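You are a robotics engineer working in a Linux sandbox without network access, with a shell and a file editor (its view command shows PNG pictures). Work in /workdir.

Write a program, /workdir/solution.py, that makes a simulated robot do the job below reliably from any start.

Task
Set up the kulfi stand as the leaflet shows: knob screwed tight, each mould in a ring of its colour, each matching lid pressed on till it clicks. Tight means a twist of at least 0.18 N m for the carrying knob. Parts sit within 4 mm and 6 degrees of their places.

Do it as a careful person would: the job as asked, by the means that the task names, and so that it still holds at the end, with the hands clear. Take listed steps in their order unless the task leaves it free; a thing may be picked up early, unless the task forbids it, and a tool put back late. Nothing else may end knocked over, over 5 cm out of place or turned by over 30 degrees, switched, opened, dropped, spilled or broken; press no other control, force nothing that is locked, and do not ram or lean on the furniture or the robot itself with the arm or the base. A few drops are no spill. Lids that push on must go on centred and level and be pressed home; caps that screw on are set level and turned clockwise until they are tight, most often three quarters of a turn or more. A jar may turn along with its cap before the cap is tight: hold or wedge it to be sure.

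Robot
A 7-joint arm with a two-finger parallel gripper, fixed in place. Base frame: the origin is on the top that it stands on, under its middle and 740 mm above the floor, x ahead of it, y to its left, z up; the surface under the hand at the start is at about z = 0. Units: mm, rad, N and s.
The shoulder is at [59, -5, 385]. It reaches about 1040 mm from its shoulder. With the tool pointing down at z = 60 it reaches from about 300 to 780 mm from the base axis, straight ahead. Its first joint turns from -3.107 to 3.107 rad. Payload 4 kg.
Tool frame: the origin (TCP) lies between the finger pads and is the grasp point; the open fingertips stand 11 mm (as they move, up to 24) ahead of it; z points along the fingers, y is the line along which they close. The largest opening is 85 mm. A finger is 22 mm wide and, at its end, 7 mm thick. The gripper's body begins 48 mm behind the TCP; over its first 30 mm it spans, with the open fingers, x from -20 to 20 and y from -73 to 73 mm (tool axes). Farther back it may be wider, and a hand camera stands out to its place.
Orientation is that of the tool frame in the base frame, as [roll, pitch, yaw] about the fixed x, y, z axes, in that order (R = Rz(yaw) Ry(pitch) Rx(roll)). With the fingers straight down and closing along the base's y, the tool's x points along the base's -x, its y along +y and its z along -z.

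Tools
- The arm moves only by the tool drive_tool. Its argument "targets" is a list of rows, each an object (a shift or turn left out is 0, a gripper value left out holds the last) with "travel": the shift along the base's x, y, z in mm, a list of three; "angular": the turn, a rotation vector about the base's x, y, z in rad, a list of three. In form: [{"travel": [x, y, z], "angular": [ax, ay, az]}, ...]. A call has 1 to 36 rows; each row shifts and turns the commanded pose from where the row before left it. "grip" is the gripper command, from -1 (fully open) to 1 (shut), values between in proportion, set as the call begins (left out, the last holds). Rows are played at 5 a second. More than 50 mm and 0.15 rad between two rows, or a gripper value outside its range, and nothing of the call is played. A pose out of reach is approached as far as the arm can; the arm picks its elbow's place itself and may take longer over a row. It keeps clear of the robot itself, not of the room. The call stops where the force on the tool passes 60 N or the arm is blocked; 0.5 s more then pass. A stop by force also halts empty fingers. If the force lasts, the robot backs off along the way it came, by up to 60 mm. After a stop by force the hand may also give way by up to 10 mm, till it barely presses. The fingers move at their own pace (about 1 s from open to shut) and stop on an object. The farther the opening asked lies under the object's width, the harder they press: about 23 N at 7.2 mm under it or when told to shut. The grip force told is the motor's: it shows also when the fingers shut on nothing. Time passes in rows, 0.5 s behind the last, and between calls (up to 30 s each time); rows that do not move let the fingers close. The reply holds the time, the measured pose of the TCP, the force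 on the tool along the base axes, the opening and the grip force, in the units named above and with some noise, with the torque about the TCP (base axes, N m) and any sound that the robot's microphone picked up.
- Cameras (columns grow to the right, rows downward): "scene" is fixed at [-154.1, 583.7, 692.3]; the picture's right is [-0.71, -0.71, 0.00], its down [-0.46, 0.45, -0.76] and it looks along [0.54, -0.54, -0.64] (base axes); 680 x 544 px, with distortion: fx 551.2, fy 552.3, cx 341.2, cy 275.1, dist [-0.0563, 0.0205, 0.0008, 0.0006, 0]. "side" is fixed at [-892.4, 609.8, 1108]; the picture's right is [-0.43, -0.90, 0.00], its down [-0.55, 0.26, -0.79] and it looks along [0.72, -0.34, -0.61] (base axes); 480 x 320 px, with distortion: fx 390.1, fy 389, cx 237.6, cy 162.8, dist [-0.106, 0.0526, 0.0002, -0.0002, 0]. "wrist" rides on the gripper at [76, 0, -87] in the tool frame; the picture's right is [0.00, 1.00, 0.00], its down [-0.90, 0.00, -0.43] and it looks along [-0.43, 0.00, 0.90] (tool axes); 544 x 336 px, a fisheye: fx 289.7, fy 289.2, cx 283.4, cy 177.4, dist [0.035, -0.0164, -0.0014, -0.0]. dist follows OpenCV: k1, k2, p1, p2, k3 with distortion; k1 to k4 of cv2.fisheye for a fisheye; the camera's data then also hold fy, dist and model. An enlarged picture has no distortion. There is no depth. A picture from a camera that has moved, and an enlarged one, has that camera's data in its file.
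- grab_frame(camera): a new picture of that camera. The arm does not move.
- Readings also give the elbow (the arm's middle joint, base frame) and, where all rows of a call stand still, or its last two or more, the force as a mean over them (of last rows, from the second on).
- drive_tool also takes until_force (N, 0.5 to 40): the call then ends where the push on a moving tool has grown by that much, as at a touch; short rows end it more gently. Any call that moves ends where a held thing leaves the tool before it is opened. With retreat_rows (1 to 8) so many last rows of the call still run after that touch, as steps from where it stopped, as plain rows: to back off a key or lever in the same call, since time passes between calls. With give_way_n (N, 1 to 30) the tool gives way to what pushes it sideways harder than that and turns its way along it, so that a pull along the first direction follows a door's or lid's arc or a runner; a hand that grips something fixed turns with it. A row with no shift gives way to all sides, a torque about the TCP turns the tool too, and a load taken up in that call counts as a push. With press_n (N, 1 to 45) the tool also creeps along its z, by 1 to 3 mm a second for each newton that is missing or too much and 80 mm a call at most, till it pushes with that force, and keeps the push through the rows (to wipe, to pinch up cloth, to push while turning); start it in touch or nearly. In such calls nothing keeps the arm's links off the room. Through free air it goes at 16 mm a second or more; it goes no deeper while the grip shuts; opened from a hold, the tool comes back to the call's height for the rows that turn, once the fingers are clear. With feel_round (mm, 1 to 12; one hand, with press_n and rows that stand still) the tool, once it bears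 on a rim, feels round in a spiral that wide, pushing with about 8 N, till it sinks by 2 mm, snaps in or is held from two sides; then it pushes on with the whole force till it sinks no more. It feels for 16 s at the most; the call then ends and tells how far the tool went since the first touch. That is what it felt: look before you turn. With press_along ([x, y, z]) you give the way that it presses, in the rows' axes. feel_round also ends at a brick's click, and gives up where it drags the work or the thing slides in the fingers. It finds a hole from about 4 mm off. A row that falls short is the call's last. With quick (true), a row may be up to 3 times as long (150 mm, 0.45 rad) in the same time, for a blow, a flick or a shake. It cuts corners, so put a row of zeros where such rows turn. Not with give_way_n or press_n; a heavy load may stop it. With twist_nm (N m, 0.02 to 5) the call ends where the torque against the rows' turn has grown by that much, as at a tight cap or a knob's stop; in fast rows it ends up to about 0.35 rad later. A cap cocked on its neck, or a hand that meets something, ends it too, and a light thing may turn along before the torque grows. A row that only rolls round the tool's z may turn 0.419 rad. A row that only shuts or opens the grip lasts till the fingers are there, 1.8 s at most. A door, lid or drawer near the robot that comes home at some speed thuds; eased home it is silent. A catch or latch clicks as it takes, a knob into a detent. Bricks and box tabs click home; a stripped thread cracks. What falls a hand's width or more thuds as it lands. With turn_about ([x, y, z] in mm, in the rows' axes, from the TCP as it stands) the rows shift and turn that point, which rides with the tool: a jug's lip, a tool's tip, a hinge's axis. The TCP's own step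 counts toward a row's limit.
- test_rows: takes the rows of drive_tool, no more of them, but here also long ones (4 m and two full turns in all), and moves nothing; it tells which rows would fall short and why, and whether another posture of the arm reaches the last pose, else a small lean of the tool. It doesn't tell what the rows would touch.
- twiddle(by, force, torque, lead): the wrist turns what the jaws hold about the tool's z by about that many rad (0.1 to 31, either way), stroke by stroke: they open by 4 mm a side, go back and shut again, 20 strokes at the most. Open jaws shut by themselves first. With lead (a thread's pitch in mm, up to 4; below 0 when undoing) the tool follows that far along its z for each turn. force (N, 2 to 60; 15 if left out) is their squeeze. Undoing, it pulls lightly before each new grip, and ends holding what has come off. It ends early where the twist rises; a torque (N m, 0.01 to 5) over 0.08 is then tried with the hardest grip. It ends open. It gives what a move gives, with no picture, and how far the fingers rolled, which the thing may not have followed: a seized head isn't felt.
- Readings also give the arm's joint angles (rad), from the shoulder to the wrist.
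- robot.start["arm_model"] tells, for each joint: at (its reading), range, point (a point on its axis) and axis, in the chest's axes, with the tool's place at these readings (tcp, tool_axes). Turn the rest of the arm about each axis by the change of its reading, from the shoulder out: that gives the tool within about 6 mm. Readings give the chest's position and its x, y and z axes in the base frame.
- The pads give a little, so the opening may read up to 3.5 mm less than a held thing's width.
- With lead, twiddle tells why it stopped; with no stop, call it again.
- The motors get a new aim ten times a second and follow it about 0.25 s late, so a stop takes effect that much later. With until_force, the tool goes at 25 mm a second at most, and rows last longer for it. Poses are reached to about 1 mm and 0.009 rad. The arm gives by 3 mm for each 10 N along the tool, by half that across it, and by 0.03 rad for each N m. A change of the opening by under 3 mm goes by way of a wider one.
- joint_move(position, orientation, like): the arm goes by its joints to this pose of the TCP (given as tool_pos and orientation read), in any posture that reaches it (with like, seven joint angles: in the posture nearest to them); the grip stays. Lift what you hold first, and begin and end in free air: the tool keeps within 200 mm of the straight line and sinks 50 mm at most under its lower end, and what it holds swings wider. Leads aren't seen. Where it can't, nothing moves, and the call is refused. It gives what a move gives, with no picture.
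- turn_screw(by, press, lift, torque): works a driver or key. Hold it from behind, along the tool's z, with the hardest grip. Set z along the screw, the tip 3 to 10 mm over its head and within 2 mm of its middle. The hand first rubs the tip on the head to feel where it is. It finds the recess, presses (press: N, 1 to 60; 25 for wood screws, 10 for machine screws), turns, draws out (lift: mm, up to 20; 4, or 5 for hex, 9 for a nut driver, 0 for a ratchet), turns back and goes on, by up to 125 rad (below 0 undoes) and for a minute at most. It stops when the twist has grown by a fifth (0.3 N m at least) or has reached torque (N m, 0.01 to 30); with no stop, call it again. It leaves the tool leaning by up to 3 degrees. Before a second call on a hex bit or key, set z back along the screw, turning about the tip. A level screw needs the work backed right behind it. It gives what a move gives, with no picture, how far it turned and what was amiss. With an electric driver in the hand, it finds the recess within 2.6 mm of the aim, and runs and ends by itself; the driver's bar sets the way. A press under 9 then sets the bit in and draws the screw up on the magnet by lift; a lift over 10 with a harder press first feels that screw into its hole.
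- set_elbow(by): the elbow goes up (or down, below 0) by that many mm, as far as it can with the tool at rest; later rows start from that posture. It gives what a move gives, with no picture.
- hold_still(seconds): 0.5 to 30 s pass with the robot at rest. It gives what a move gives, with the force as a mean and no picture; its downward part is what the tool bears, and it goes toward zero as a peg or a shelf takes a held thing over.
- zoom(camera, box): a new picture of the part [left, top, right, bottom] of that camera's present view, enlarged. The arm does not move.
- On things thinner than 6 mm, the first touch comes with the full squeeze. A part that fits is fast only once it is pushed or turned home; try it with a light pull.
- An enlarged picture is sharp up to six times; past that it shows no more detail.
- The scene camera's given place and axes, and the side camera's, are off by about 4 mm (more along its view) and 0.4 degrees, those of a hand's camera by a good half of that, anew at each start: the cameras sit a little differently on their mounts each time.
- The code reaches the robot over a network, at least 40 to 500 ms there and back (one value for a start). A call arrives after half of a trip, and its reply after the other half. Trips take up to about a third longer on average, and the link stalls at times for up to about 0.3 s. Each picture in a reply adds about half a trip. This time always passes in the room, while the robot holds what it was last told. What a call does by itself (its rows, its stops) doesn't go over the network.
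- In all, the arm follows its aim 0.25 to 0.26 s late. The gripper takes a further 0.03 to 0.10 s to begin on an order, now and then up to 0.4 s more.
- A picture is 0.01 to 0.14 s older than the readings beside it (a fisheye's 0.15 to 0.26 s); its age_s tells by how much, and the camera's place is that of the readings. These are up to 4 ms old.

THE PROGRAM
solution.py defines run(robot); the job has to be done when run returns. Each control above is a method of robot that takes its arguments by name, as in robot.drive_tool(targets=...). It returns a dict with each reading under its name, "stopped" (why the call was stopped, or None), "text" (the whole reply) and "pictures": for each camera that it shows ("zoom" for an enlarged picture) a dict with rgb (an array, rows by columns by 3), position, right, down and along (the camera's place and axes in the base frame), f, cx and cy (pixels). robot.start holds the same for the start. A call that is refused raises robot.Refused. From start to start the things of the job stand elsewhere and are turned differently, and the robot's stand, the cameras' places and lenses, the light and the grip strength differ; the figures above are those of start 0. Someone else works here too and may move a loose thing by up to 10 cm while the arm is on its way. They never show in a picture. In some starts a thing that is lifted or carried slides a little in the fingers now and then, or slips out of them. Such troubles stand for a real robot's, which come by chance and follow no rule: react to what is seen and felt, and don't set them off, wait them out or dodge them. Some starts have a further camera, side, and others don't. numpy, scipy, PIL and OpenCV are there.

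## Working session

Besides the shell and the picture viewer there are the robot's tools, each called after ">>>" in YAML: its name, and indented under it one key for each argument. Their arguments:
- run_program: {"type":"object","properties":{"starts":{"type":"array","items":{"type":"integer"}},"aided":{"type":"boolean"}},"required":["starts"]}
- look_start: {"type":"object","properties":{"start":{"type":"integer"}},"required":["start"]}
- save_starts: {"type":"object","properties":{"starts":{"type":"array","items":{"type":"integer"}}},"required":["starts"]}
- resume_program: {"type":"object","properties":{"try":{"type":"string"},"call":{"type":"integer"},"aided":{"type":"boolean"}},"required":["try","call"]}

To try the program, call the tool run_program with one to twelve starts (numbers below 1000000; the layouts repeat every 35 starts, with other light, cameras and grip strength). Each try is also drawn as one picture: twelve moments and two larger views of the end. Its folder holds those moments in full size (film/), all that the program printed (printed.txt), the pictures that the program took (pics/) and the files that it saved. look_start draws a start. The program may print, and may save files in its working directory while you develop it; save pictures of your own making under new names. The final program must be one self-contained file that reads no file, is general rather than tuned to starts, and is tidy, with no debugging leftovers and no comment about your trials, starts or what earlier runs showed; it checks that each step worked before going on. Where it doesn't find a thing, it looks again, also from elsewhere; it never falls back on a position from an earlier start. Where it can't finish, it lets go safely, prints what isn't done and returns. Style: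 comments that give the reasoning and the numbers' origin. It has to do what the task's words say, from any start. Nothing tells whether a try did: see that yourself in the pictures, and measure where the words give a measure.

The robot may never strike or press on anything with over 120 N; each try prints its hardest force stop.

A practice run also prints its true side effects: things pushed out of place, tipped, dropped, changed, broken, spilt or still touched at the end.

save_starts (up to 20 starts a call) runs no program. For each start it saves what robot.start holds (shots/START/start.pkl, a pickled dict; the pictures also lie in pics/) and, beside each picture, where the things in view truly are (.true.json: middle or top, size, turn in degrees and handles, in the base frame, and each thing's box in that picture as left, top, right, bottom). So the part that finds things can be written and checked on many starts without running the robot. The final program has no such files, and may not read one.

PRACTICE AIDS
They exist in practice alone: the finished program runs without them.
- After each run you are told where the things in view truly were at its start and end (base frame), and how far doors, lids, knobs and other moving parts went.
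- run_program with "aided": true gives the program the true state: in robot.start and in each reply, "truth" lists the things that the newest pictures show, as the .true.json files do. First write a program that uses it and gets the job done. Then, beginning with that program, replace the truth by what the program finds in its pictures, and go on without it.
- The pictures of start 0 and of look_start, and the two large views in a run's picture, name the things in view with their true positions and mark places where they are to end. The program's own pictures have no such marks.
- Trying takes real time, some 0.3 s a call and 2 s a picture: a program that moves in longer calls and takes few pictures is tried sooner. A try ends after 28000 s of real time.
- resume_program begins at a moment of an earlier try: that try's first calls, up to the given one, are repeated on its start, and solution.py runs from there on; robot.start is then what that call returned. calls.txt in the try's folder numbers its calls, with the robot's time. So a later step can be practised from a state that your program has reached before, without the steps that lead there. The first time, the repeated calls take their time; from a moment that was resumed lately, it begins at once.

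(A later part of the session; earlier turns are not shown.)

```bash
cd /workdir && cat src/p50_bench.py; sed -n 1,260p src/p60_job.py
```

```text
# ---------------------------------------------------------------- the bench, and ways through it

# The hand behind its fingers, in the tool frame, as measured in the scene camera's pictures:
# palm, body and wrist, the plug at the back, the camera, and the housing above the camera.
BODY = np.concatenate([block((-20, 20), (-38, 38), (-85, -48)),
                       *(circle(z, 40 if z > -200 else 48)[::6, 0] for z in range(-85, -341, -30)),
                       block((-56, -35), (-18, 18), (-115, -75)), block((62, 99), (-18, 18), (-114, -77)),
                       block((35, 79), (-46, 46), (-170, -120))])
COMPASS = level(np.radians(np.arange(0, 360, 15)))
HEADINGS = np.radians(np.arange(-150, 151, 7.5))    # tried from the bearing of the arm
TILTS = sorted(0.12 * np.arange(-6, 10), key=abs)    # beyond these, camera or plug meet the table


def hand_points(opening, held=None):
    """Points on the surface of the hand and of what it holds, in the tool frame."""
    corners = finger(opening)
    loops = np.concatenate([corners, (corners + np.roll(corners, 1, 1)) / 2], 1)
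    points = np.linspace(loops[:-1], loops[1:], 3, endpoint=False).reshape(-1, 3)
    load = [held.world(held.edges(CAMERA)[0][::3])] if held else []
    return np.concatenate([points, points * [1, -1, 1], BODY, *load])


def in_hand(thing, tcp, axes):
    """A thing in the frame of the tool that shuts on it, which squares and centres it between the fingers."""
    thing = replace(thing, at=(thing.at - tcp) @ axes.T, axes=thing.axes @ axes.T)
    gripped = thing.world(UP * thing.kind.grip_z)
    return thing.moved(-gripped * [0, 1, 0], np.cross(thing.axes[2], thing.axes[2] * [1, 0, 1]), gripped)


def upright_tilt(axis):
    """The hand's tilt at which a thing with this axis, in the tool frame, is upright."""
    return np.arctan2(axis[..., 0], -axis[..., 2])


def tilt_cost(tilt):
    """A strong tilt may flip the wrist over, and lets a part swing in the fingers."""
    return 10 * abs(tilt) + 25 * tilt ** 2


def with_tilt(headings, tilt):
    return np.stack([0 * headings] * 3 + [headings, 0 * headings + tilt], -1)


def grips(thing, tilt):
    """Poses that hold a thing with this tilt and close square to its axis. If it leans, the hand
    leans the same way, so that less tilt is needed to bring it upright."""
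    kind, ahead = thing.kind, bearing(thing.at - SHOULDER)
    poses = with_tilt(ahead + np.r_[HEADINGS, wrap(bearing(thing.axes[2]) - ahead + np.array([0, np.pi]))], tilt)
    axis = tool_axes(poses) @ thing.axes[2]
    square, needed = np.abs(axis[:, 1]) < 0.1, np.abs(upright_tilt(axis))
    poses = poses[square & (needed < needed[square].min() + 0.3)]
    tip = thing.world(UP * kind.grip_z) + kind.depth * tool_axes(poses)[:, 2]
    # The fingertips' lower corners stay 2.5 mm over the table, or over the rack's spokes.
    tip[:, 2] = np.maximum(tip[:, 2], (thing.at[2] + 9 if kind is RACK else 2.5) + 11 * abs(np.sin(tilt)))
    poses[:, :3] = tip - fingertip(kind.width) * tool_axes(poses)[:, 2]
    return poses


def placings(held, goal, headings=None, lean=0):
    """Poses that bring the held thing to the goal's place, upright or else leaning toward the hand's
    camera; the rack fits at every sixth of a turn."""
    tilt, ahead = upright_tilt(held.axes[2]) - lean, bearing(goal.at - SHOULDER)
    headings = ahead + HEADINGS if headings is None else np.array(headings)
    if held.kind is RACK:
        turned = bearing(held.axes[0] @ tool_axes(np.array([0, 0, 0, 0, tilt])))
        headings = np.unique((headings + wrap(goal.turn - turned - headings, SIXTH)).round(5))
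    poses = with_tilt(headings, tilt)
    poses[:, :3] = goal.at - held.at @ tool_axes(poses)
    return poses


def carried(held, tcp, axes):
    """A held thing in the base frame."""
    return replace(held, at=tcp + held.at @ axes, axes=held.axes @ axes)


class Bench:
    """What is known of the table: the room, the stand with the parts fitted to it, the loose parts."""

    def __init__(self, leaflet, stand):
        self.leaflet, self.walls = leaflet, []
        self.built, self.loose = [stand], []
        self.failed = []    # poses from which a step went wrong
        self.random = np.random.default_rng(0)

    @property
    def stand(self):
        return self.built[0]

    def things(self, without=None):
        return [thing for thing in self.built + self.loose if thing is not without]

    def room_distance(self, points):
        """From the leaflet and the walls, less the 5 mm by which their places may be off."""
        walls = (np.maximum(far - points @ normal, points[..., 2] - top) for normal, far, top in self.walls)
        return np.min([self.leaflet.distance(points), *walls], 0) - 5

    def clearance(self, poses, points, without=None):
        """For each pose, the least gap round these tool points and the forearm."""
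        world = poses[:, None, :3] + points @ tool_axes(poses)
        gaps = np.minimum(self.room_distance(world), robot_distance(world) - 5)
        gaps = np.minimum(gaps, np.where(world[..., 2] < 1.5, 0, np.inf))
        for thing in self.things(without):
            near = (np.abs(world - thing.middle) < max(thing.kind.radius, thing.kind.height / 2) + 30).all(-1)
            gaps[near] = np.minimum(gaps[near], thing.distance(world[near]))
        forearm = np.linspace(*posture(poses)[:2], 6, axis=1)
        return np.minimum(gaps.min(1), self.room_distance(forearm).min(1) - 50)

    def best(self, poses, opening, heading, without=None):
        """The best of these poses to come down to from above, with its merit (-inf if none will do):
        room round the hand counts most, then room in the joints, then little tilt and little turning."""
        slack = np.minimum(posture(poses)[2], posture(raised(poses, 100))[2])
        poses, slack = poses[slack > 0], slack[slack > 0]
        if not len(poses):
            return -np.inf, None
        gap = np.min([self.clearance(raised(poses, z), hand_points(opening), without) for z in (0, 25, 70)], 0)
        merit = np.where(gap > 1, 8 * np.log(np.clip(gap, 1, 16)), -np.inf) + 15 * np.minimum(slack, 0.35) \
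            - tilt_cost(poses[:, 4]) - 0.7 * np.abs(poses[:, 3] - heading)
        for pose in self.failed:
            merit -= 12 * np.exp(-norm((poses - pose) / [60, 60, 60, 0.5, 0.2]) ** 2)
        return merit.max(), poses[merit.argmax()]

    def is_clear(self, path, points, tight, room):
        """Whether the legs are in reach and keep this much room; near the two ends, `tight` will do."""
        poses = np.concatenate([np.linspace(a, b, int(norm((b - a) * [1, 1, 1, 110, 250]) / 18) + 2)
                                for a, b in zip(path, path[1:])])
        slack = posture(poses)[2]
        if slack.min() < min(0, slack[0] - 0.02):
            return False
        aside = norm((poses[:, None] - poses[[0, -1]]) * [1, 1, 0, 110, 250])
        return (self.clearance(poses, points) >= np.minimum((tight + aside / 6).min(1), room)).all()

    def route(self, start, goal, points):
        """The shortest clear way: straight, or up, across and down, perhaps round by a point drawn at random."""
        over = np.array([self.clearance(raised(np.array([start, goal]), z), points) for z in range(0, 121, 8)])
        tight = np.maximum(over.min(0) - 1.5, np.minimum(over[0] - 1.5, 1))    # never tighter than at the ends
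        paths = [[start, goal]]
        for k in range(360):
            height = max(start[2], goal[2]) + min(k // 3 * 12, self.random.uniform(0, 220))
            ends = [raised(pose, height - pose[2]) for pose in (start, goal)]
            via = ends[0] + (ends[1] - ends[0]) * np.repeat(self.random.uniform([0.2, 0], [0.8, 1]), [3, 2])
            via[:2] += self.random.normal(0, 80, 2)
            paths.append([start, ends[0], *([via] if k % 3 else []), ends[1], goal])
        paths.sort(key=lambda path: norm(np.diff(path, axis=0) * [1, 1, 1, 200, 200]).sum() + 30 * len(path))
        for room, path in product((14, 5), paths):    # rows cut their corners by some mm
            if self.is_clear(path, points, tight, room):
                return [pose for before, pose in zip(path, path[1:]) if norm(pose - before) > 1e-6]
        raise Trouble("there is no clear way")

    def way_out(self, start, points):
        """From under the robot's base plate: a short level step after which there is room to rise."""
        def room(aside):
            poses = np.r_[np.linspace(start, aside, 7)[1:], np.linspace(aside, raised(aside, 100), 11)]
            return min(self.clearance(poses, points).min(), 10) - norm(aside - start) / 50
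        return max((start + np.r_[far * way, 0, 0] for far in range(20, 181, 20) for way in COMPASS), key=room)

    def push(self, part, heading):
        """The two poses between which the shut fingertips push a part 45 mm to where it has most room."""
        body, options = part.world(part.edges(1e4 * UP)[0]), [(-np.inf, None)]
        for way in COMPASS:
            swept = body + np.linspace(0, 45, 6)[:, None, None] * way
            room = np.min([self.room_distance(swept), robot_distance(swept),
                           *(thing.distance(swept) for thing in self.things(part))], (0, 2))
            # They come down behind it and meet it after about 10 mm; they stay low, so as not to tip it.
            behind = part.middle - np.arange(120)[:, None] * way
            tip = behind[np.argmax(part.distance(behind) > 19)]
            tip[2] = part.lowest + min(0.6 * (part.middle[2] - part.lowest), 9)
            poses = np.concatenate([with_tilt(bearing(tip - SHOULDER) + HEADINGS[::2], tilt) for tilt in (0, -0.5, 0.5)])
            x, _, z = tool_axes(poses).transpose(1, 0, 2)
            poses[:, :3] = tip - fingertip(0) * z + 11 * np.sign(poses[:, 4:]) * x
            step = np.r_[55 * way, 0, 0]
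            free = [self.clearance(poses + share * step, hand_points(0), part) > 1 for share in (0.3, 0.65, 1)]
            merit, pose = self.best(poses[np.all(free, 0) & (posture(poses + step)[2] > 0)], 0, heading)
            if pose is not None and room.min() > min(room[0], 4) - 3:
                options.append((merit + min(room[-1], 30), [pose, pose + step]))
        return best_of(options)[1]

# ---------------------------------------------------------------- the job

APPROACH = 18    # how much wider than a part the fingers open to take it
HOVER = 125      # the TCP's height for a look at a part: the fingertips clear the moulds
PITCH = 1.25     # the knob sinks 7.5 mm in its six turns
TIGHT = 0.24     # N m: the 0.18 asked for, with room for the reading's noise
HOME = 2         # how high a mould may feel to stand: on its seat's rim it would be 4 mm, less the arm's give
TURNS = (0, -0.04, 0.04)    # a fit can catch the wrong one of a seat's edges, this far round the stand
TABLE = ((-200, -800), (1050, 800))    # the part of the table that the arm can reach
# Distances and bearings of spots that cover it, each for 300 mm round.
SEARCH_SPOTS = ((330, 0), (330, -1.1), (330, 1.1), (680, -0.3), (680, 0.3), (680, -0.9), (680, 0.9))


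def lookout(ahead, spin):
    """A pose on an arc that is always free: nearer than the hand starts, higher than the leaflet,
    and ending short of the robot's mast."""
    ahead = np.clip(ahead, -1.7, 1.7)
    return np.r_[(SHOULDER + 390 * level(ahead))[:2], 330, ahead + spin, 0]


class Job:
    def __init__(self, robot):
        self.robot, self.arm = robot, Arm(robot)
        self.bench, self.room, self.mount = None, None, np.zeros(6)
        scene = robot.start["pictures"]["scene"]    # the fixed camera is aimed at the middle of the work
        self.aim = bearing(scene["position"] - scene["along"] * scene["position"][2] / scene["along"][2] - SHOULDER)
        self.seen = []          # the things, at each place on the table where they have been seen
        self.ring_colours = []
        self.held = None        # the part in the hand, in the tool frame,
        self.tries = 0          # and how often it was taken to the stand
        self.lost = []          # parts that may not be where they were last seen,
        self.searches = 0       # and how often the first of them was looked for
        self.tight = False
        self.inspections = 3    # how often at most the moulds are still to be inspected
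        self.upset = False      # whether the last step went wrong
        self.stand_lost = False

    # ---- moving

    def move(self, goal):
        arm, start = self.arm, self.arm.pose
        if self.bench:
            arm.follow(self.bench.route(start, goal, hand_points(arm.state["opening"], self.held)))
        else:
            # Nothing is known of the table yet, so it goes up and along the free arc.
            ends = np.array([start, goal])
            ahead = bearing(ends[:, :3] - SHOULDER)
            arc = np.linspace(*np.stack([ahead, ends[:, 3] - ahead], 1), 2 + int(np.ptp(ahead) / 0.5))
            self.rise(300)
            arm.follow([*(lookout(*stop) for stop in arc[1:-1]), goal])
        arm.raise_elbow()

    def unwind(self):
        """Takes the plain posture. With the upper arm upright and the hand in line with the forearm,
        the joints can turn over without swinging the hand far. The robot does this only with an
        empty hand. Returns whether the hand has moved."""
        arm, ahead = self.arm, float(np.clip(bearing(self.arm.tcp - SHOULDER), -0.9, 0.9))
        if self.held or not arm.twisted:
            return False
        self.move(lookout(ahead, 0) + np.r_[15 * level(ahead) - 30 * UP, 0, 0.45])
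        with suppress(self.robot.Refused):    # the twisted posture serves too, only less well
            arm.state = self.robot.joint_move(position=arm.state["tool_pos"], orientation=arm.state["orientation"],
                                              like=[ahead, 0.2, 0, 2.25, 0, 0.25, 0])
        return True

    def travel(self, goal):
        self.move(goal)
        if self.unwind():
            self.move(goal)

    def rise(self, z):
        """Straight up until the TCP is at least this high."""
        pose = self.arm.pose
        if pose[2] < z - 1:
            self.arm.follow([raised(pose, z - pose[2])])

    def side(self):
        """On which side of the arm the camera is: 1 or -1."""
        return np.copysign(1, self.arm.pose[3] - bearing(self.arm.tcp - SHOULDER))

    def go_round(self, spot, z):
        """Takes the camera to three sides of a spot in turn, or as near as reach and room allow."""
        ahead, side = bearing(spot - SHOULDER), self.side()
        for spin, higher in ((1.9 * side, 20), (0, -20), (-1.9 * side, 0)):
            over = np.array([[*spot[:2], height, ahead + spin, 0] for height in np.linspace(z + higher, 330, 5)])
            poses = np.linspace(over, lookout(ahead, spin), 25).reshape(-1, 5)
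            poses = poses[np.argsort(norm(poses - over[0]))]
            gaps = self.bench.clearance(poses, hand_points(self.arm.state["opening"], self.held))
            self.travel(next(iter(poses[(posture(poses)[2] > 0.15) & (gaps > 16)]), poses[-1]))
            yield

    # ---- looking

    def picture(self, things=(), margin=22):
        """A picture of the hand's camera; enlarged to just hold these things, if any are given."""
        arm = self.arm
        if things:
            position, axes = arm.tcp + CAMERA @ arm.axes, CAMERA_AXES @ arm.axes
            lens = View(dict(self.robot.start["pictures"]["wrist"], position=position,
                             right=axes[0], down=axes[1], along=axes[2]))
            pixels = lens.project(np.concatenate([t.world(t.edges(position)[0]) for t in things]))
            low = np.clip(pixels.min(0) - margin, 0, lens.size - 60)
            box = np.r_[low, np.clip(pixels.max(0) + margin, low + 60, lens.size)].astype(int).tolist()
            picture = self.robot.zoom(camera="wrist", box=box)["pictures"]["zoom"]
        else:
            picture = self.robot.grab_frame(camera="wrist")["pictures"]["wrist"]
        view = View(picture, self.mount, (arm.tcp, arm.axes, arm.state["opening"]))
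        if self.bench:
            view.blank(self.bench.leaflet.corners())    # its drawings look like parts
        return view

    def sweep(self):
        """Pictures along the free arc, there and back with the camera on either side of the hand,
        where its wide angle spans the table."""
        side, views = self.side(), []
        there = side * np.linspace(0.8, -0.8, 5)
        for offsets, spin in ((there, side), ((there[1:] + there[:-1])[::-1] / 2, -side)):
            for offset in offsets:
                self.travel(lookout(self.aim + offset, spin * np.pi / 2))
                views.append(self.picture())
        return views

    def survey(self):
        """Finds the leaflet, the stand, the parts and the walls."""
        self.bench = None
        self.unwind()
        views = self.sweep()
        self.room = Plan(views, (-400, -1000), (1200, 1000), 4)
        leaflet = find_leaflet(self.room)
        for view in views:
            view.blank(leaflet.corners())
        stands = self.room.candidates(STAND)
        if not stands:
            raise Trouble("the stand was not found")
        bench = self.bench = Bench(leaflet, stands[0][1])
        self.locate_stand(views, lost=True)
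        log('leaflet', leaflet.at, np.degrees(leaflet.turn), 'stand', self.bench.stand.at)  # dev
        views = views + self.calibrate()
        for view in views:
            view.remount(self.mount)
        found = find_parts(Plan(views, *TABLE, 2), PARTS, bench.built)
        for kind in PARTS:
            for colour in kind.colours:
                count = kind.count // len(kind.colours)
                parts = sorted((t for t in found if t.kind is kind and t.colour == colour), key=found.get)[-count:]
                bench.loose += parts
                self.lost += [Thing(kind, bench.stand.at, colour=colour) for _ in range(count - len(parts))]
        self.note(*bench.things())
        log('found', len(found), len(self.bench.loose), [(int(np.degrees(bearing(n))), int(d), min(h, 9999)) for n, d, h in self.bench.walls]); report(self)  # dev

    def note(self, *things):
        """Where a thing has been seen there is table, so the walls are beyond it."""
        self.seen += map(replace, things)
        self.bench.walls = find_walls(self.room, self.bench.leaflet, self.seen)

    def calibrate(self):
        """The camera sits a few mm off on its mount. Seen from three sides the stand must come out
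        at one spot, which gives the error. Returns wide pictures from those three poses."""
        for _ in range(3):
            wide, close, spots = [], [], []
            for _ in self.go_round(self.bench.stand.at, 170):
                wide.append(self.picture())
                self.locate_stand(wide[-1:])
                close.append(self.picture([self.bench.stand]))
                spots.append(self.bench.stand.at)
            stand = replace(self.bench.stand, at=np.mean(spots, 0))

            def attempt(turn):
                def build(v):
                    return [stand.moved([v[0], v[1], 0], (turn + v[2]) * UP)]
                values, share = fit(close, build, [8, 8, 0.1, 3, 3, 3, 0.005, 0.005, 0.005],
                                    (20, 10, 6, 3, 1.5, 1, 0.7), remount=True)
                log('   calibrate?', values[:6], values[6:] * 1000, share)  # dev
                return share, values[3:], build(values)

            share, mount, built = best_of(map(attempt, TURNS))
            log('calibrate', np.r_[0, 0, 0, mount[:3]], mount[3:] * 1000, share, truth(self, built[0]))  # dev
            if share > 0.62:    # less, and it was moved between the pictures
                self.mount, self.bench.built = mount, built
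                return wide
        raise Trouble("the camera could not be calibrated")

    def load(self):
        """What the hand holds, in the base frame, as a list."""
        return [carried(self.held, self.arm.tcp, self.arm.axes)] if self.held else []

    def fit_stand(self, views, shift=np.zeros(3), turns=TURNS, reaches=(6, 3, 1.5, 1), play=0):
        """Fits the stand with all that is on it, from each of these turns; with `play`, it is turned
        by about that against the rest. Returns the share of edges matched and the things."""
        built = self.bench.built

        def attempt(turn):
            def build(v):
                return [t.moved(shift + [v[0], v[1], 0], (turn + v[2] + play * (1 + v[3]) * (t.kind is STAND)) * UP,
                                built[0].at) for t in built]
            values, share = fit(views, build, [8, 8, 0.1, 1.5], reaches, self.bench.loose + self.load())
            return share, build(values)
        return best_of(map(attempt, turns))

    def locate_stand(self, views, lost=False):
        """Finds the stand where it was, or else wherever someone has put it."""
        share, built = self.fit_stand(views)
        if lost or share < 0.45:
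            at = self.bench.stand.at
            spots = [at] + [t.at for _, t in Plan(views, at[:2] - 240, at[:2] + 240, 2).candidates(STAND)[:2]]
            views = sorted(views, key=lambda view: norm(view.eye - at))[:3]
            spots = [self.fit_stand(views, spot - at, [0], (6, 3))[1][0].at for spot in spots]
            share, built = best_of(self.fit_stand(views, spot - at, np.arange(-15, 15) * SIXTH / 30, (2, 1))
                                   for spot in spots)
        log('   stand', built[0].at, '%.1f %.2f' % (np.degrees(built[0].turn), share), 'truth', truth(self, built[0]))  # dev
        self.stand_lost = share < 0.38
        if self.stand_lost:
            raise Trouble("the stand is not to be seen")
        self.bench.built = built

    def notice(self, part):
        """Looks round under the hand and brings the standing parts there up to date.
        Returns whether this part is among them."""
        view, bench = self.picture(), self.bench
        middle = self.arm.tcp[:2]
        stand_edge = bench.stand.world(STAND.face[0][:, 0])
        if view.sees(stand_edge).mean() > 0.7 and norm(middle - bench.stand.at[:2]) < 220:
            self.locate_stand([view])
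        standing = [thing for thing in bench.loose if thing.standing]
        found = find_parts(Plan([view], middle - 200, middle + 200, 1.5), {thing.kind for thing in standing},
                           [thing for thing in bench.things() if thing not in standing])
        pairs = [(norm(new.at - old.at), new, old) for new in found for old in standing
                 if new.kind is old.kind and new.colour == old.colour]
        seen = []
        for distance, new, old in sorted(pairs, key=lambda pair: pair[0]):
            # Someone may have moved it by 100 mm, but to believe that takes a clear sight of it.
            clear = found[new] > 0.55 and view.sees(new.world(new.edges(view.eye)[0])).mean() > 0.8
            if distance < (130 if clear else 6) and new not in seen and old not in seen:
                log('   seen', new, new.at, 'shift %.1f' % distance, 'err', truth(self, new))  # dev
                old.at, old.axes = new.at, new.axes
                seen += [new, old]
                if distance > 20:
                    self.note(old)
        if part not in seen:
            # Glare or the hand's shadow can take a part's colour; where it was, its edges will do.
            new, share = fit_standing([view], part, (4, 2.5, 1.5, 1.2), bench.things(part))
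            log('   by edges', new.at - part.at, share)  # dev
            if share < 0.5 or norm(new.at - part.at) > 8:
                return False
            part.at, part.axes = new.at, new.axes
        return True

    def lose(self, part):
        (self.bench.loose if part in self.bench.loose else self.bench.built).remove(part)
        self.lost.append(part)

    def search(self, part):
        """Looks for a lost part round where it was, each further time at another spot of the table,
        and makes sure from close by."""
        bench, others = self.bench, self.bench.things()
        spots = [SHOULDER * [1, 1, 0] + far * level(self.aim + offset) for far, offset in SEARCH_SPOTS]
        spots = [part.at, *sorted(spots, key=lambda spot: norm(spot - part.at))]
        spot = spots[self.searches % len(spots)]
        self.searches += 1
```

```bash
cd /workdir && sed -n 261,770p src/p60_job.py
```

```text
        self.rise(HOVER)
        self.arm.grip(OPEN)
        views = [self.picture() for _ in self.go_round(spot, 240)]
        found, share = find_strayed(Plan(views, spot[:2] - 330, spot[:2] + 330, 2), part, self.places(part), others)
        log('search', part, spot, '->', found and (found.middle, found.axes[2], share, truth(self, found, True)))  # dev
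        if found:
            views = [self.picture([found], margin=50) for _ in self.go_round(found.middle, 160 + found.middle[2] / 2)]
            found, share = best_guess(views, [found, *lies(found, found.middle)], others)
            log('   close', found and (found.middle, found.axes[2], share, truth(self, found, True)))  # dev
        if share < 0.55:
            raise Trouble(f"the {part} is not near {spot[:2].round()}")
        self.lost.remove(part)
        self.searches = 0
        for goal in self.places(found):
            # A lid that has slid over its mould's rim stands up to 7 mm proud until it clicks.
            if norm((found.at - goal.at) / [3, 3, 7 if found.kind is LID else 3]) < 1 and found.axes[2, 2] > 0.997 \
                    and (found.kind is not RACK or abs(wrap(found.turn - goal.turn, SIXTH)) < 0.07):
                return self.accept(goal, views, clicked=False)
        if abs(found.lowest) < 4:
            found = found.moved(-found.lowest * UP)    # it rests on the table
        if found.standing:
            found = fit_standing(views, Thing(part.kind, found.middle * [1, 1, 0], rot(found.turn * UP).T, part.colour),
                                 (2, 1), others)[0]
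        bench.loose.append(found)
        self.note(found)

    def measure_held(self, view):
        """Fits how the part sits in the fingers, which may have let it slide or swing."""
        arm, (thing,) = self.arm, self.load()
        pivot = thing.world(UP * thing.kind.grip_z)

        def attempt(slid, swung, spun):
            # One picture shows distance poorly, so the height is held to the value tried.
            def build(v):
                return [thing.moved(v[:3] - slid * UP, (v[3:] + [0, swung, spun]) @ arm.axes, pivot)]
            values, share = fit([view], build, [2, 2, 0.15 + 0.7 * (slid != 0), 0.015, 0.08, 0.08], (3, 1.5, 1, 0.7))
            return share - 0.1 * (slid != 0) - 0.1 * abs(swung), build(values)[0]

        share, found = attempt(0, 0, 0)
        if share < 0.7:
            turns = (0, -0.15, 0.15, -0.35, 0.35)
            starts = product((0, 3, 6, 9, 13, -4), turns, turns if thing.kind is RACK else [0])
            share, found = best_of(attempt(*start) for start in starts)
        log('   held', found, 'moved', (found.at - thing.at) @ arm.axes.T, 'axis', found.axes[2] @ arm.axes.T - self.held.axes[2], '%.2f' % share, 'err', truth(self, found))  # dev
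        if share < 0.45:
            raise Trouble(f"the {thing} is not to be made out in the hand")
        self.held = replace(found, at=(found.at - arm.tcp) @ arm.axes.T, axes=found.axes @ arm.axes.T)

    def measure_fitted(self, views, part, rise):
        """Fits a part on the stand, free to lean and to stand proud by about `rise`. None if it is not there."""
        def build(v):
            return [part.moved(v[:3], [v[3], v[4], 0])]
        play = 0.04 if part.kind is MOULD else 0.015    # a mould can rock in its ring
        others = [thing for thing in self.bench.things(part) if thing.kind is not RACK]
        values, share = fit(views, build, [0.8, 0.8, rise, play, play], (3, 2, 1.5, 1, 0.7), others + self.load())
        log('   fitted', part, values[:3], values[3:], '%.2f' % share, 'err', truth(self, build(values)[0]))  # dev
        return build(values)[0] if share > 0.4 and norm(values[:3]) < 4 else None

    # ---- picking up

    def places(self, part):
        """Where the part may go on the stand."""
        stand, kind, built = self.bench.stand, part.kind, self.bench.built
        if kind is MOULD:
            # Seat and ring each leave it about 2 mm, and the rack may be turned a little against the stand.
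            spots = np.mean([t.world(RINGS) for t in built if t.kind in (STAND, RACK)], 0)
            spots = [spot for spot, colour in zip(spots, self.ring_colours) if colour == part.colour]
        elif kind is LID:
            spots = [t.world(UP * MOULD.height) for t in built if t.kind is MOULD and t.colour == part.colour]
        else:
            spots = [stand.at]
        return [Thing(kind, raised(spot, kind.seat - spot[2]), stand.axes, part.colour) for spot in spots
                if not any(t.kind is kind and norm((t.at - spot)[:2]) < 20 for t in built)]

    def best_place(self, held, heading):
        """The merit, the pose and the goal of the best way to put a held part on the stand."""
        options = [(-np.inf, None, None)]
        for goal in self.places(held):
            poses = placings(held, goal)
            # The knob is turned about its own axis, which must be about the tool's.
            if abs(poses[0, 4]) < (0.15 if held.kind is KNOB else 0.75):
                options.append((*self.bench.best(poses, held.kind.width + held.kind.release, heading), goal))
        return best_of(options)

    def best_grip(self, part):
        """The merit and the pose of the best grip on a loose part. One that does not also serve for
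        putting it on the stand comes second, for the part has to be set down and gripped anew;
        one from which it cannot even be stood upright comes last."""
        best = (-np.inf, None)
        for tilt in TILTS:
            if best[0] > 22 - tilt_cost(tilt):
                break
            merit, pose = self.bench.best(grips(part, tilt), part.kind.width + APPROACH, self.arm.pose[3], part)
            if merit > best[0] and part.distance(pose[:3] + BODY @ tool_axes(pose)).min() > 3:
                held = in_hand(part, pose[:3], tool_axes(pose))
                needed = upright_tilt(held.axes[2])
                merit += np.clip(self.best_place(held, pose[3])[0] - 18, -22, 0) - 40 * max(abs(needed - 0.1) - 0.75, 0)
                best = best_of([best, (merit, pose)])
        return best

    def pick(self, part):
        """Looks at the part from just above, where it must still be, and then takes it.
        One that does not stand has only just been searched out."""
        arm, bench, kind = self.arm, self.bench, part.kind
        arm.grip(kind.width + APPROACH)
        for _ in range(4):
            merit, pose = self.best_grip(part)
            log('pick', part, part.at, 'merit %.1f' % merit, pose)  # dev
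            if merit == -np.inf:
                return self.nudge(part)
            bench.failed.append(pose)    # until it has worked
            self.travel(raised(pose, max(HOVER - pose[2], 55)))
            before = part.at
            if part.standing and not self.notice(part):
                self.lose(part)
                raise Trouble(f"the {part} is not where it was")
            pose[:3] += part.at - before
            if norm(part.at - before) < 10 and bench.best(pose[None], arm.asked, 0, part)[0] > -np.inf:
                break
            bench.failed.pop()
        else:
            raise Trouble(f"the {part} does not stay put")
        if not part.standing:
            self.lose(part)    # should the grip fail, it may have rolled
        above = raised(pose, max(2 * part.middle[2] - part.lowest + 8 + fingertip(arm.asked) - pose[2], 15))
        arm.follow([above], until_force=6)
        arm.settle(above, within=1.2)
        if arm.shift(pose[:3] - arm.tcp, until_force=6):
            raise Trouble(f"the fingers touched something beside the {part}")
        self.shut_on(part)
        (bench.loose if part.standing else self.lost).remove(part)
        bench.failed.pop()
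        self.tries = 0
        on_stand = norm((part.middle - bench.stand.at)[:2]) < STAND.radius + 25
        self.rise(arm.tcp[2] + max(100 * on_stand - part.lowest, 18))
        if robot_distance(np.r_[part.middle[:2], PLATE[0][2]]) < kind.radius + 10:
            arm.follow([bench.way_out(arm.pose, hand_points(kind.width, self.held))])

    def nudge(self, part):
        """Pushes a part that there is no room to grip into the open; then it has to be found again."""
        arm, poses = self.arm, self.bench.push(part, self.arm.pose[3])
        log('nudge', part, part.middle, poses)  # dev
        try:
            if not poses:
                raise Trouble(f"there is no room to grip the {part}")
            self.bench.failed.append(poses[0])
            arm.grip(0)
            self.travel(raised(poses[0], 40))
            arm.follow(poses, until_force=6)
        finally:
            self.lose(part)

    def shut_on(self, part):
        self.arm.grip(0)
        if abs(self.arm.state["opening"] + 1 - part.kind.width) > 4:    # the pads give by up to 3.5 mm
            raise Trouble(f"the {part} is not between the fingers")
        self.held = in_hand(part, self.arm.tcp, self.arm.axes)

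    def slipped(self):
        return self.held and self.arm.state["opening"] < self.held.kind.width / 2

    def check_hold(self):
        if self.slipped():
            raise Trouble(f"the {self.held} slipped out of the fingers")

    def let_go(self):
        (part,), self.held = self.load(), None
        self.arm.grip(part.kind.width + part.kind.release)
        return part

    def open_spots(self, radius):
        """Spots between the stand and where the parts were: the most open first, at a handy reach."""
        bench = self.bench
        spots = np.linspace(bench.stand.at, [thing.at * [1, 1, 0] for thing in self.seen], 12)[3:].reshape(-1, 3)
        spots = np.concatenate([spots, (spots + np.roll(spots, 1, 0)) / 2])
        room = np.min([bench.room_distance(spots + 20 * UP) - 30, robot_distance(spots + 60 * UP) - 30,
                       *(t.distance(spots + 5 * UP) for t in bench.things())], 0) - radius
        comfort = np.minimum(room, 70) - 0.3 * np.maximum(np.abs(norm((spots - SHOULDER)[:, :2]) - 480) - 90, 0)
        order = np.argsort(0.03 * norm(spots - self.arm.tcp) - comfort)
        return spots[order[room[order] > 12][:40:4]]

    def set_down(self):
        """Sets the held part down on the table, so that it can be gripped anew: upright, or else on its
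        side, a quarter turn from upright. Of the ways to do so it takes that with the best next grip."""
        arm, bench, held, kind = self.arm, self.bench, self.held, self.held.kind
        options = []
        for lean in (0, np.copysign(kind.lying, upright_tilt(held.axes[2])))[:1 if kind is RACK else 2]:
            low = held.leaning(lean, 0, np.zeros(3))
            for spot in self.open_spots(max(kind.radius, kind.height * (lean != 0))):
                # It is aimed 6 mm high, in case a fingertip comes down first.
                poses = placings(held, Thing(kind, raised(spot, low.at[2] - low.lowest + 6)), lean=lean)
                for group in np.array_split(poses, 5 if lean else 1):
                    merit, pose = bench.best(group, kind.width + kind.release, arm.pose[3])
                    if merit > -np.inf:
                        options.append((merit, pose, carried(held, raised(pose[:3], -6), tool_axes(pose))))
            if options:
                break
        else:
            raise Trouble(f"there is no room to set the {held} down")
        options = sorted(options, key=lambda option: -option[0])[:14 if lean else 4]
        merit, pose, part = max(options, key=lambda option: option[0] + max(self.best_grip(option[2])[0], -99))
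        log('set down', held, lean, part.at, merit, pose)  # dev
        bench.failed.append(pose)
        self.travel(raised(pose, 20))
        arm.shift(-40 * UP, until_force=3)
        self.check_hold()
        bench.failed.pop()
        part = self.let_go()
        (self.lost if lean else bench.loose).append(part if lean else Thing(kind, part.at * [1, 1, 0], rot(part.turn * UP).T, part.colour))
        self.rise(HOVER + 20)

    # ---- putting in

    def sight(self):
        """Brings the held part over its place and measures both. Returns the pose that seats it, and the goal."""
        arm, bench, kind = self.arm, self.bench, self.held.kind
        for _ in range(4):
            merit, pose, goal = self.best_place(self.held, arm.pose[3])
            log('place', goal, goal and goal.at, 'merit %.1f' % merit, pose)  # dev
            if merit == -np.inf:
                return None, None
            bench.failed.append(pose)
            # Clear of the post and the moulds; a lid is held aside, over the knob, to show the rim.
            aside = np.r_[-25 * level(pose[3]), 0, 0]
            self.travel(raised(pose + aside, 146 - kind.seat) if kind is LID else raised(pose, 104 - kind.seat))
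            self.check_hold()
            view = self.picture(self.load() + bench.built)
            self.measure_held(view)
            share, built = self.fit_stand([view])
            log('   stand', built[0].at, '%.1f %.2f' % (np.degrees(built[0].turn), share), 'truth', truth(self, built[0]))  # dev
            if share < 0.45:
                self.locate_stand([self.picture()])
            else:
                bench.built = built
            for k, mould in enumerate(bench.built):
                if kind is LID and mould.kind is MOULD and norm((mould.at - goal.at)[:2]) < 10:
                    bench.built[k] = self.measure_fitted([view], mould, 0.1) or mould
            now = min(self.places(self.held), key=lambda place: norm(place.at - goal.at))
            poses = placings(self.held, now, [pose[3]])
            near = norm((poses[0] - pose) * [1, 1, 0, 50, 100]) < 15
            if near and bench.best(poses, kind.width + kind.release, 0)[0] > -np.inf:
                return poses[0], now
            bench.failed.pop()
        raise Trouble("the stand does not stay put")

    def insert(self, pose, kind):
        """Lowers the held part into its place by touch. Returns whether it clicked."""
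        arm = self.arm
        above = raised(pose, kind.entry + 3 - kind.seat)
        arm.follow([raised(pose, arm.tcp[2] - pose[2]), above], until_force=6)
        arm.settle(above, self.held.at)
        arm.sounds = ""

        def proud():
            return arm.tcp[2] - pose[2]

        def lower():
            touch = arm.shift(-(proud() + 6) * UP, until_force=4)
            self.check_hold()
            return touch

        touched = lower()
        if kind is MOULD:
            # Slid along the seat's rim, its foot would stick; so it is lifted and tried a little aside.
            for aside in 2 * level(SIXTH * np.array([0, 3, 1, 4, 2, 5])):
                if proud() > HOME:
                    log('   peck at %.1f' % proud())  # dev
                    arm.shift(5 * UP)
                    arm.settle(raised(pose, proud()) + np.r_[aside, 0, 0], self.held.at, within=0.8)
                    touched = lower()
        elif proud() > 3 and "snap" not in arm.sounds:    # it bears on a rim
            log('   feel at %.1f' % proud())  # dev
            arm.drive(np.zeros((3, 6)), press_n=10, feel_round=4, press_along=[0, 0, -1])
        if kind is LID and touched and proud() < 5 and "snap" not in arm.sounds:
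            arm.shift(-8 * UP, until_force=15)    # at about 17 N it would slide in the fingers
        self.check_hold()
        log('   inserted %.1f' % (self.load()[0].at[2] - kind.seat), arm.sounds)  # dev
        clicked = kind is LID and "snap" in arm.sounds
        if not clicked and not (touched and proud() < (HOME if kind is MOULD else 3)):
            raise Trouble(f"the {self.held} did not go home")
        return clicked

    def put_in(self):
        """Puts the held part on the stand. False if that cannot be done with this grip."""
        arm, bench, kind = self.arm, self.bench, self.held.kind
        pose, goal = self.sight()
        if goal is None:
            return False
        clicked = self.insert(pose, kind)
        bench.failed.pop()
        if kind is KNOB:
            bench.built.append(goal)
            self.screw_down(free=4.5)
        else:
            self.let_go()
            self.accept(goal, [], clicked)
        return True

    def look_at_stand(self):
        """A close picture of the stand from above, where the hand has just let go."""
        bench = self.bench
        self.rise(max(thing.at[2] + thing.kind.height for thing in bench.built[:1] + bench.built[-1:]) + 75)
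        views = [self.picture(bench.built)]
        self.locate_stand(views)
        return views

    def accept(self, part, views, clicked):
        """Takes a part to be in its place, if the pictures agree; with none given, it takes one."""
        bench = self.bench
        bench.built.append(part)
        try:
            views = views or self.look_at_stand()
            found = self.measure_fitted(views, bench.built[-1], 2.5)
            log('   done', part, 'clicked', clicked, 'truth', truth(self, found or part, True))  # dev
            if not found and not clicked:
                raise Trouble(f"the {part} is not to be seen in its place")
            if part.kind is LID and not clicked:
                self.press(bench.built[-1])
        except Trouble:
            self.lose(bench.built[-1])
            raise

    def press(self, lid):
        """Presses a lid that has not clicked with the shut fingers."""
        arm = self.arm
        arm.grip(0)
        poses = np.concatenate([with_tilt(bearing(lid.at - SHOULDER) + HEADINGS, tilt) for tilt in TILTS[:9]])
        x, _, z = tool_axes(poses).transpose(1, 0, 2)    # the fingertips' lowest edge goes 12 mm over its middle
        poses[:, :3] = lid.world(UP * (LID.height + 12)) - fingertip(0) * z + 11 * np.sign(poses[:, 4:]) * x
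        merit, pose = self.bench.best(poses, 0, arm.pose[3])
        if merit == -np.inf:
            raise Trouble(f"there is no room to press the {lid}")
        self.travel(pose)
        arm.settle(pose, within=1)
        arm.sounds = ""
        arm.shift(-24 * UP, until_force=25)
        log('   pressed', arm.tcp[2] - pose[2] + 12, arm.sounds)  # dev
        if "snap" not in arm.sounds and abs(arm.tcp[2] - pose[2] + 12) > 1.5:
            raise Trouble(f"the {lid} does not click")
        self.rise(pose[2] + 50)

    def screw_down(self, free):
        """Turns the knob on its thread clockwise, stroke by stroke, until it is tight.
        After the turns that are sure to be `free` it goes slowly, so that the stop comes in time."""
        arm, bench, turned = self.arm, self.bench, 0.0
        knob = bench.built[-1]
        ahead = bearing(knob.at - SHOULDER)
        while not self.tight:
            if turned > 9 * 2 * np.pi:    # the thread takes about six turns
                self.lose(bench.built[-1])
                raise Trouble("the knob does not get tight")
            if not self.held:
                pose = np.r_[grips(knob, 0)[0, :3], ahead + 1.8, 0]
                if norm(pose[:3] - arm.tcp) > 10:
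                    arm.grip(KNOB.width + APPROACH)
                    self.travel(raised(pose, 50))
                    arm.follow([pose], until_force=6)
                else:
                    arm.follow([np.r_[pose[:3], arm.pose[3], 0]])
                    arm.roll(pose[3] - arm.pose[3])
                    arm.raise_elbow()
                arm.settle(pose, within=1)
                self.shut_on(knob)
            try:
                pace, start = 0.3 if turned < free * 2 * np.pi else 0.1, arm.pose
                rows = [[0, 0, -PITCH * pace / (2 * np.pi), 0, 0, -pace]] * min(int((start[3] - ahead + 1.8) / pace), 36)
                axis = self.load()[0].world(UP * KNOB.grip_z) - arm.tcp
                if rows and arm.drive(rows, twist_nm=0.12, turn_about=axis.tolist()):
                    self.check_hold()
                    self.tight = self.tighten()
                turned += max(start[3] - arm.pose[3], 0.5)
                log('   turned %.2f' % (turned / 2 / np.pi), truth(self, knob, True))  # dev
            finally:
                part = self.let_go()
            knob = replace(knob, at=np.r_[part.world(UP * KNOB.grip_z)[:2], part.at[2]])
        bench.built[-1] = replace(bench.built[-1], at=raised(bench.stand.at, RACK.seat + RACK.height))

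    def inspect_frame(self):
        """The rack has some degrees of play on the post until the knob is tight. The moulds' seats
        can glare from one side, so their turn against the rack is measured from three."""
        bench = self.bench
        views = self.look_at_stand()
        views += [self.picture(bench.built) for _ in self.go_round(bench.stand.at, 200)]
        self.locate_stand(views, lost=True)    # the twist on the knob may have turned it
        fits = [self.fit_stand(views, turns=[0], reaches=(1.5, 1, 0.7), play=play)
                for play in np.linspace(-0.05, 0.05, 6)]
        log('   play', *('%.1f %.1f %.3f |' % (np.degrees(b[0].turn), np.degrees(b[2].turn), s) for s, b in fits), truth(self, bench.stand, True), truth(self, bench.built[2], True))  # dev
        bench.built = best_of(fits)[1]
        if not self.measure_fitted(views, bench.built[-1], 2.5):
            self.tight = False
            raise Trouble("the knob does not sit on the rack")
        self.ring_colours = ring_colours(views, bench.built[-2], bench.things(bench.built[-2]))

    def inspect_moulds(self):
        """One picture does not show whether a mould's foot is on its seat's rim; three do.
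        Such a mould is to be put in anew."""
        bench = self.bench
        views = [self.picture(bench.built) for _ in self.go_round(bench.stand.at, 215)]
        self.locate_stand(views)
        self.inspections -= 1
        for mould in [thing for thing in bench.built if thing.kind is MOULD]:
            found = self.measure_fitted(views, mould, 2.5)
            if not found:
                self.lose(mould)
            elif found.at[2] > MOULD.seat + HOME or norm(found.axes[2, :2]) > 0.06:    # seated, it leans 0.03
                print(f"the {mould} stands askew; putting it in anew")
                bench.built.remove(mould)
                bench.loose.append(found)
        if MOULD not in self.to_do():
            self.inspections = 0

    def tighten(self):
        """Turns on in small steps until the wrist feels the torque asked for."""
        arm, felt = self.arm, []
        for step in range(14):
            felt.append(arm.state["wrist_torque"][2])
            if step and min(felt[-2:]) > TIGHT:
                log('   tight', felt)  # dev
                return True
            # A light press helps the table to hold the loose stand.
            arm.drive([[0, 0, -0.4 * (arm.state["force"][2] < 5), 0, 0, -0.04]])
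        log('   not tight', felt)  # dev
        return False

    # ---- the whole

    def recover(self):
        """After trouble: frees the hand, lifts it by touch and, if need be, finds the stand again."""
        arm = self.arm
        if not self.held and arm.asked == 0:
            arm.grip(arm.state["opening"] + 8)
        arm.shift(np.clip(180 - arm.tcp[2], 1, 100) * UP, until_force=10)
        if self.slipped():
            print(f"the {self.held} was dropped")
            self.lost += self.load()
            self.held = None
        self.unwind()
        if self.seen and self.stand_lost:
            self.locate_stand([self.picture() for _ in self.go_round(self.bench.stand.at, 230)])
        self.upset = False

    def to_do(self):
        """The kinds of part not yet on the stand, one entry for each part, in the leaflet's order."""
        built = [thing.kind for thing in self.bench.built] if self.bench else []
        return [kind for kind in PARTS for _ in range(kind.count - built.count(kind))]

    def step(self):
        if self.upset:
            self.recover()
        elif not self.seen:
            self.survey()
        elif self.held:
            self.tries += 1
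            if self.tries > 3 or not self.put_in():
                self.tries = 0
                self.set_down()
        elif self.lost:
            self.search(self.lost[0])
        elif KNOB not in self.to_do() and not self.tight:
            self.screw_down(free=0)
        elif self.tight and not self.ring_colours:
            self.inspect_frame()
        elif self.to_do()[0] is LID and self.inspections:
            self.inspect_moulds()
        else:
            # A part that has fallen comes first, else the nearest that can be gripped well.
            parts = sorted((thing for thing in self.bench.loose if thing.kind is self.to_do()[0]),
                           key=lambda thing: (thing.standing, norm(thing.at - self.bench.stand.at)))
            merits = {}
            for part in parts:
                merits[part] = self.best_grip(part)[0] + 80 * (not part.standing)
                if merits[part] > 8:
                    break
            self.pick(max(merits, key=merits.get))

    def leave(self):
        """Puts down what is still held and takes the hand away."""
        if self.held and not self.slipped():
            try:
                self.set_down()
            except Trouble:
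                self.arm.shift(-self.arm.tcp[2] * UP, until_force=3)
                self.let_go()
        self.rise(280)


def run(robot):
    robot = Spy(robot)  # dev
    job = Job(robot)
    robot.job = job  # dev
    left, idle = len(job.to_do()), 0
    # Even a part that has to be searched out and turned over twice takes only a dozen steps.
    while job.to_do() and idle < 30:
        try:
            job.step()
        except (Trouble, robot.Refused) as trouble:
            print(f"{trouble}; looking again")
            log('TROUBLE', trouble)  # dev
            job.upset = True
        left, idle = min(left, len(job.to_do())), 0 if len(job.to_do()) < left else idle + 1
    try:
        job.leave()
    except (Trouble, robot.Refused) as trouble:
        print(f"the hand could not be taken away: {trouble}")
    undone = [kind.name for kind in job.to_do()] + ["tightening the knob"] * (not job.tight)
    print("not done: " + ", ".join(undone) if undone else "the stand is set up")
```

```bash
cd /workdir && cat build.sh tmp/spy.py tmp/ed.py tmp/lg.sh tmp/lib.py tmp/a6.py; ls; ls tries | tail -30 2>/dev/null
```

```text
#!/bin/bash
# build.sh dev ['{"mould":.5}'] | final
cd /workdir
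if [ "$1" = final ]; then cat src/p*.py | grep -v '  # dev$' > solution.py; else cat src/p*.py tmp/spy.py | sed "s/^DROP = {}/DROP = ${2:-{\}}/" > solution.py; fi
python3 -m py_compile solution.py && wc -l solution.py

# ======== dev only
import pickle as _pickle
np.set_printoptions(precision=2, suppress=True, linewidth=200)
DROP = {}
_LOG = open('log.txt', 'w')
def log(*a): print(*a, file=_LOG, flush=True)
_SKIP = ('stopped','text','time','tool_pos','orientation','force','wrist_torque','opening','finger_force','joint angles','elbow',"joints allow a turn about the tool's z of",'chest position','chest axes','truth','pictures','arm_model','mean force')
class Spy:
    def __init__(s, robot):
        s.robot, s.start, s.Refused, s.n = robot, robot.start, robot.Refused, 0; Spy.last = s
        s.out = open('calls.pkl', 'wb'); s.truth = robot.start.get('truth'); s.keep('start', {}, robot.start)
    def keep(s, name, kw, r):
        q = dict(r); q['pictures'] = {c: {k: v for k, v in p.items() if k != 'rgb'} for c, p in (r.get('pictures') or {}).items()}
        _pickle.dump((name, kw, q), s.out); s.out.flush()
    busy, armed, dropped = False, None, 0
    rng = np.random.default_rng()
    def inject(s, kw):
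        job = s.job
        if s.busy: return
        if not job.held: s.armed = None; return
        if 'until_force' in kw or 'twist_nm' in kw or len(kw['targets']) < 7 or 'press_n' in kw: return
        if s.armed is None: s.armed = s.rng.random() < DROP.get(job.held.kind.name, 0) and s.dropped < 5
        if not s.armed: return
        s.busy, s.armed = True, False; s.dropped += 1
        k = int(s.rng.integers(1, len(kw['targets']) - 1))
        r = s.drive_tool(targets=kw['targets'][:k])
        y = Rotation.from_euler('xyz', r['orientation']).as_matrix()[:, 1]
        if r['tool_pos'][2] - job.held.kind.height > 40:
            tilt = s.rng.uniform(-0.3, 0.5 if job.held.kind is not LID else 1.2) * (job.held.kind is not RACK)
            s.drive_tool(targets=[{'angular': (y * tilt / 9).tolist()}] * 9)
        s.drive_tool(targets=[{}], grip=1 - 2 * (r['opening'] + 14) / 85)
        s.drive_tool(targets=[{}] * 5)
        r = dict(s.drive_tool(targets=[{}], grip=1.0)); r['stopped'] = 'INJECTED DROP of ' + str(job.held) + ' at ' + str(r['tool_pos'])
        s.busy = False
        return r
    def __getattr__(s, name):
        def call(**kw):
            if name == 'drive_tool' and DROP and (r := s.inject(kw)): return r
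            r = getattr(s.robot, name)(**kw); s.n += 1; s.keep(name, kw, r)
            if r.get('truth'): s.truth = r['truth']
            o = {k: v for k, v in kw.items() if k != 'targets'}
            if 'targets' in kw: o['n'] = len(kw['targets']); o['d'] = np.round(np.sum([t.get('travel',[0,0,0]) for t in kw['targets']], 0), 1).tolist()
            if 'tool_pos' in r and name not in ('zoom', 'grab_frame'):
                log(f'#{s.n}', name, o, 't', r['time'], r['tool_pos'], 'F', r['force'], 'Mz', r['wrist_torque'][2], 'w', r['opening'], 'q', np.round(r['joint angles'], 1), r['stopped'] or '', {k: v for k, v in r.items() if k not in _SKIP and k not in str(r['stopped'])} or '')
            else: log(f'#{s.n}', name, o, r['text'][:200] if name == 'test_rows' else '')
            return r
        return call

_NAME={'kulfi stand':'stand','spacer tube':'spacer','ring rack':'rack','carrying knob':'knob','kulfi mould':'mould','mould lid':'lid'}
def truth(job, thing, full=False):
    T=[t for t in (job.robot.truth or []) if _NAME.get(t['name'])==thing.kind.name]
    if not T: return None
    t=min(T,key=lambda t:norm(t['centre']-thing.middle)); e=np.round(thing.middle-t['centre'],1).tolist()
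    if thing.kind.name in('stand','rack'): e.append(round(float(np.degrees(wrap(thing.turn-np.radians(t['yaw']),SIXTH))),1))
    return (e,{k:v for k,v in t.items() if k not in('name','size','box')}) if full else e
def report(job):
    job.robot.truth=job.robot.start.get('truth'); log('   errors',[(str(t),truth(job,t) and truth(job,t)[:2]) for t in job.bench.things()])

_run = run
def run(robot):
    import traceback
    try: _run(robot)
    except Exception as e:
        log(traceback.format_exc()); tb = traceback.extract_tb(e.__traceback__)
        print('CRASH', repr(e)[:200], [(f.name, f.lineno) for f in tb[-4:]])

_print, _said = print, {}
def print(*a, **k):
    if k: return _print(*a, **k)
    key = str(a[0])[:22]; _said[key] = _said.get(key, 0) + 1
    if _said[key] <= 2 and sum(min(v, 2) for v in _said.values()) < 16 or key.startswith(('not done', 'the stand is set', 'CRASH')): _print(*(str(x).replace('; looking again', '') for x in a), '#%d' % Spy.last.n)
def edit(f,*pairs):
    f='/workdir/src/'+f
    s=open(f).read()
    for a,b in pairs:
        assert s.count(a)==1,(f,a,s.count(a))
        s=s.replace(a,b)
    open(f,'w').write(s)
#!/bin/bash
# lg.sh run from to [width]: compact log between call numbers
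awk -v a=$2 -v b=$3 '/^#[0-9]+ /{n=substr($1,2)+0} n>=a&&n<=b' /workdir/runs/$1/log.txt | grep -v recognise | sed -e 's/drive_tool //' -e "s/{'camera': 'wrist'.*//" -e "s/'turn_about': \[[^]]*\], //" -e "s/\('grip': -\?[01]\.[0-9][0-9]\)[0-9]*/\1/" -e "s/'d': \[0.0, 0.0, 0.0\]//" -e "s/'//g" -e "s/ q \[[^]]*\]//" -e "s/; the commanded pose is now the measured one//" | cut -c1-${4:-200}
import sys,glob,pickle,time; sys.path.insert(0,'/workdir/tmp')
from rec import calls,pic
from tile import tile
def log(*a): pass
for _f in sorted(glob.glob('/workdir/src/p*.py')): exec(compile(open(_f).read(),_f,'exec'))
np.set_printoptions(precision=2,suppress=True,linewidth=190)
NAME={'kulfi stand':STAND,'spacer tube':SPACER,'ring rack':RACK,'carrying knob':KNOB,'kulfi mould':MOULD,'mould lid':LID}
def views(d,kinds=('wrist',),mount=np.zeros(6)):
    C=calls(d); out=[]; st=C[0][2]
    for i,(n,k,r) in enumerate(C):
        if 'tool_pos' in r: st=r
        if i and r['pictures'] and k.get('camera')=='wrist' and list(r['pictures'])[0] in kinds:
            p=pic(r); v=View(p,mount,(np.array(st['tool_pos']),Rotation.from_euler('xyz',st['orientation']).as_matrix().T,st['opening'])); v.rgb=p['rgb']; v.n=i; v.truth=r.get('truth'); out.append(v)
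    return out,C[0][2].get('truth')
def draw(v,things,scale=1,others=()):
    im=cv2.resize(np.clip(v.rgb*(150/np.percentile(v.rgb,70)),0,255).astype(np.uint8),None,fx=scale,fy=scale,interpolation=cv2.INTER_CUBIC)
    for t in things:
        P=t.world(t.edges(v.eye)[0]); 
        for u in v.project(P[v.sees(P,[*things,*others])]): cv2.circle(im,tuple(int(x) for x in np.round(((u+.5)*scale-.5)*16)),12,(0,255,255),-1,cv2.LINE_AA,4)
    return im
import re
def setup(d):
    V,T=views(d,('wrist','zoom'))
    m=re.search(r'calibrate \[(.*?)\] \[(.*?)\] (0\.[789]|1)',open(f'/workdir/runs/{d}/log.txt').read())
    mount=np.r_[np.array(m[1].split(),float)[3:],np.array(m[2].split(),float)/1000]
    m=re.search(r'^leaflet \[(.*?)\] (\S+)',open(f'/workdir/runs/{d}/log.txt').read(),re.M)
    L=Leaflet(Leaflet.KIND,np.array(m[1].split(),float),rot(np.radians(float(m[2]))*UP).T)
    for v in V: v.remount(mount); v.blank(L.corners())
    return {v.n:v for v in V},T
def things(T):
    out=[]
    for t in T:
        k=NAME[t['name']]; out.append(Thing(k,np.array(t['centre'])-UP*k.height/2,rot(np.radians(t['yaw'])*UP).T))
    return sorted(out,key=lambda t:t.kind is not STAND)
import sys; sys.path.insert(0,'/workdir/tmp')
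from lib import *
def bench_of(d,T):
    L=open(f'/workdir/runs/{d}/log.txt').read()
    m=re.search(r'^leaflet \[(.*?)\] (\S+)',L,re.M)
    leaf=Leaflet(Leaflet.KIND,np.array(m[1].split(),float),rot(np.radians(float(m[2]))*UP).T)
    th=things(T); b=Bench(leaf,th[0]); b.loose=th[1:]
    m=re.search(r'^found \d+ \d+ (.*)',L,re.M); b.walls=[(level(np.radians(w[0])),w[1],w[2] if len(w)>2 else 9999) for w in eval(m[1])]
    return b
if __name__=='__main__':
    d='026_start10'; C=calls(d); b=bench_of(d,C[0][2]['truth'])
    rack=[t for t in b.loose if t.kind is RACK][0]; b.loose.remove(rack)
    for dy in (0,-10,-25):
      for h in (1.55,0.5):
        r=rack.moved([0,dy,0]); pose=np.array([-8.9,264.9+dy,34,h,-0.12]); held=in_hand(r,pose[:3],tool_axes(pose))
        t=time.time()
        try: print(np.array(b.route(raised(pose,18),np.array([216,186,138,1.54,-.12]),hand_points(26,held))).round(1).tolist())
        except Trouble as e: print(e)
        print(time.time()-t)
__pycache__
build.sh
pics
runs
shots
solution.py
src
start0
tmpls: cannot access 'tries': No such file or directory
```

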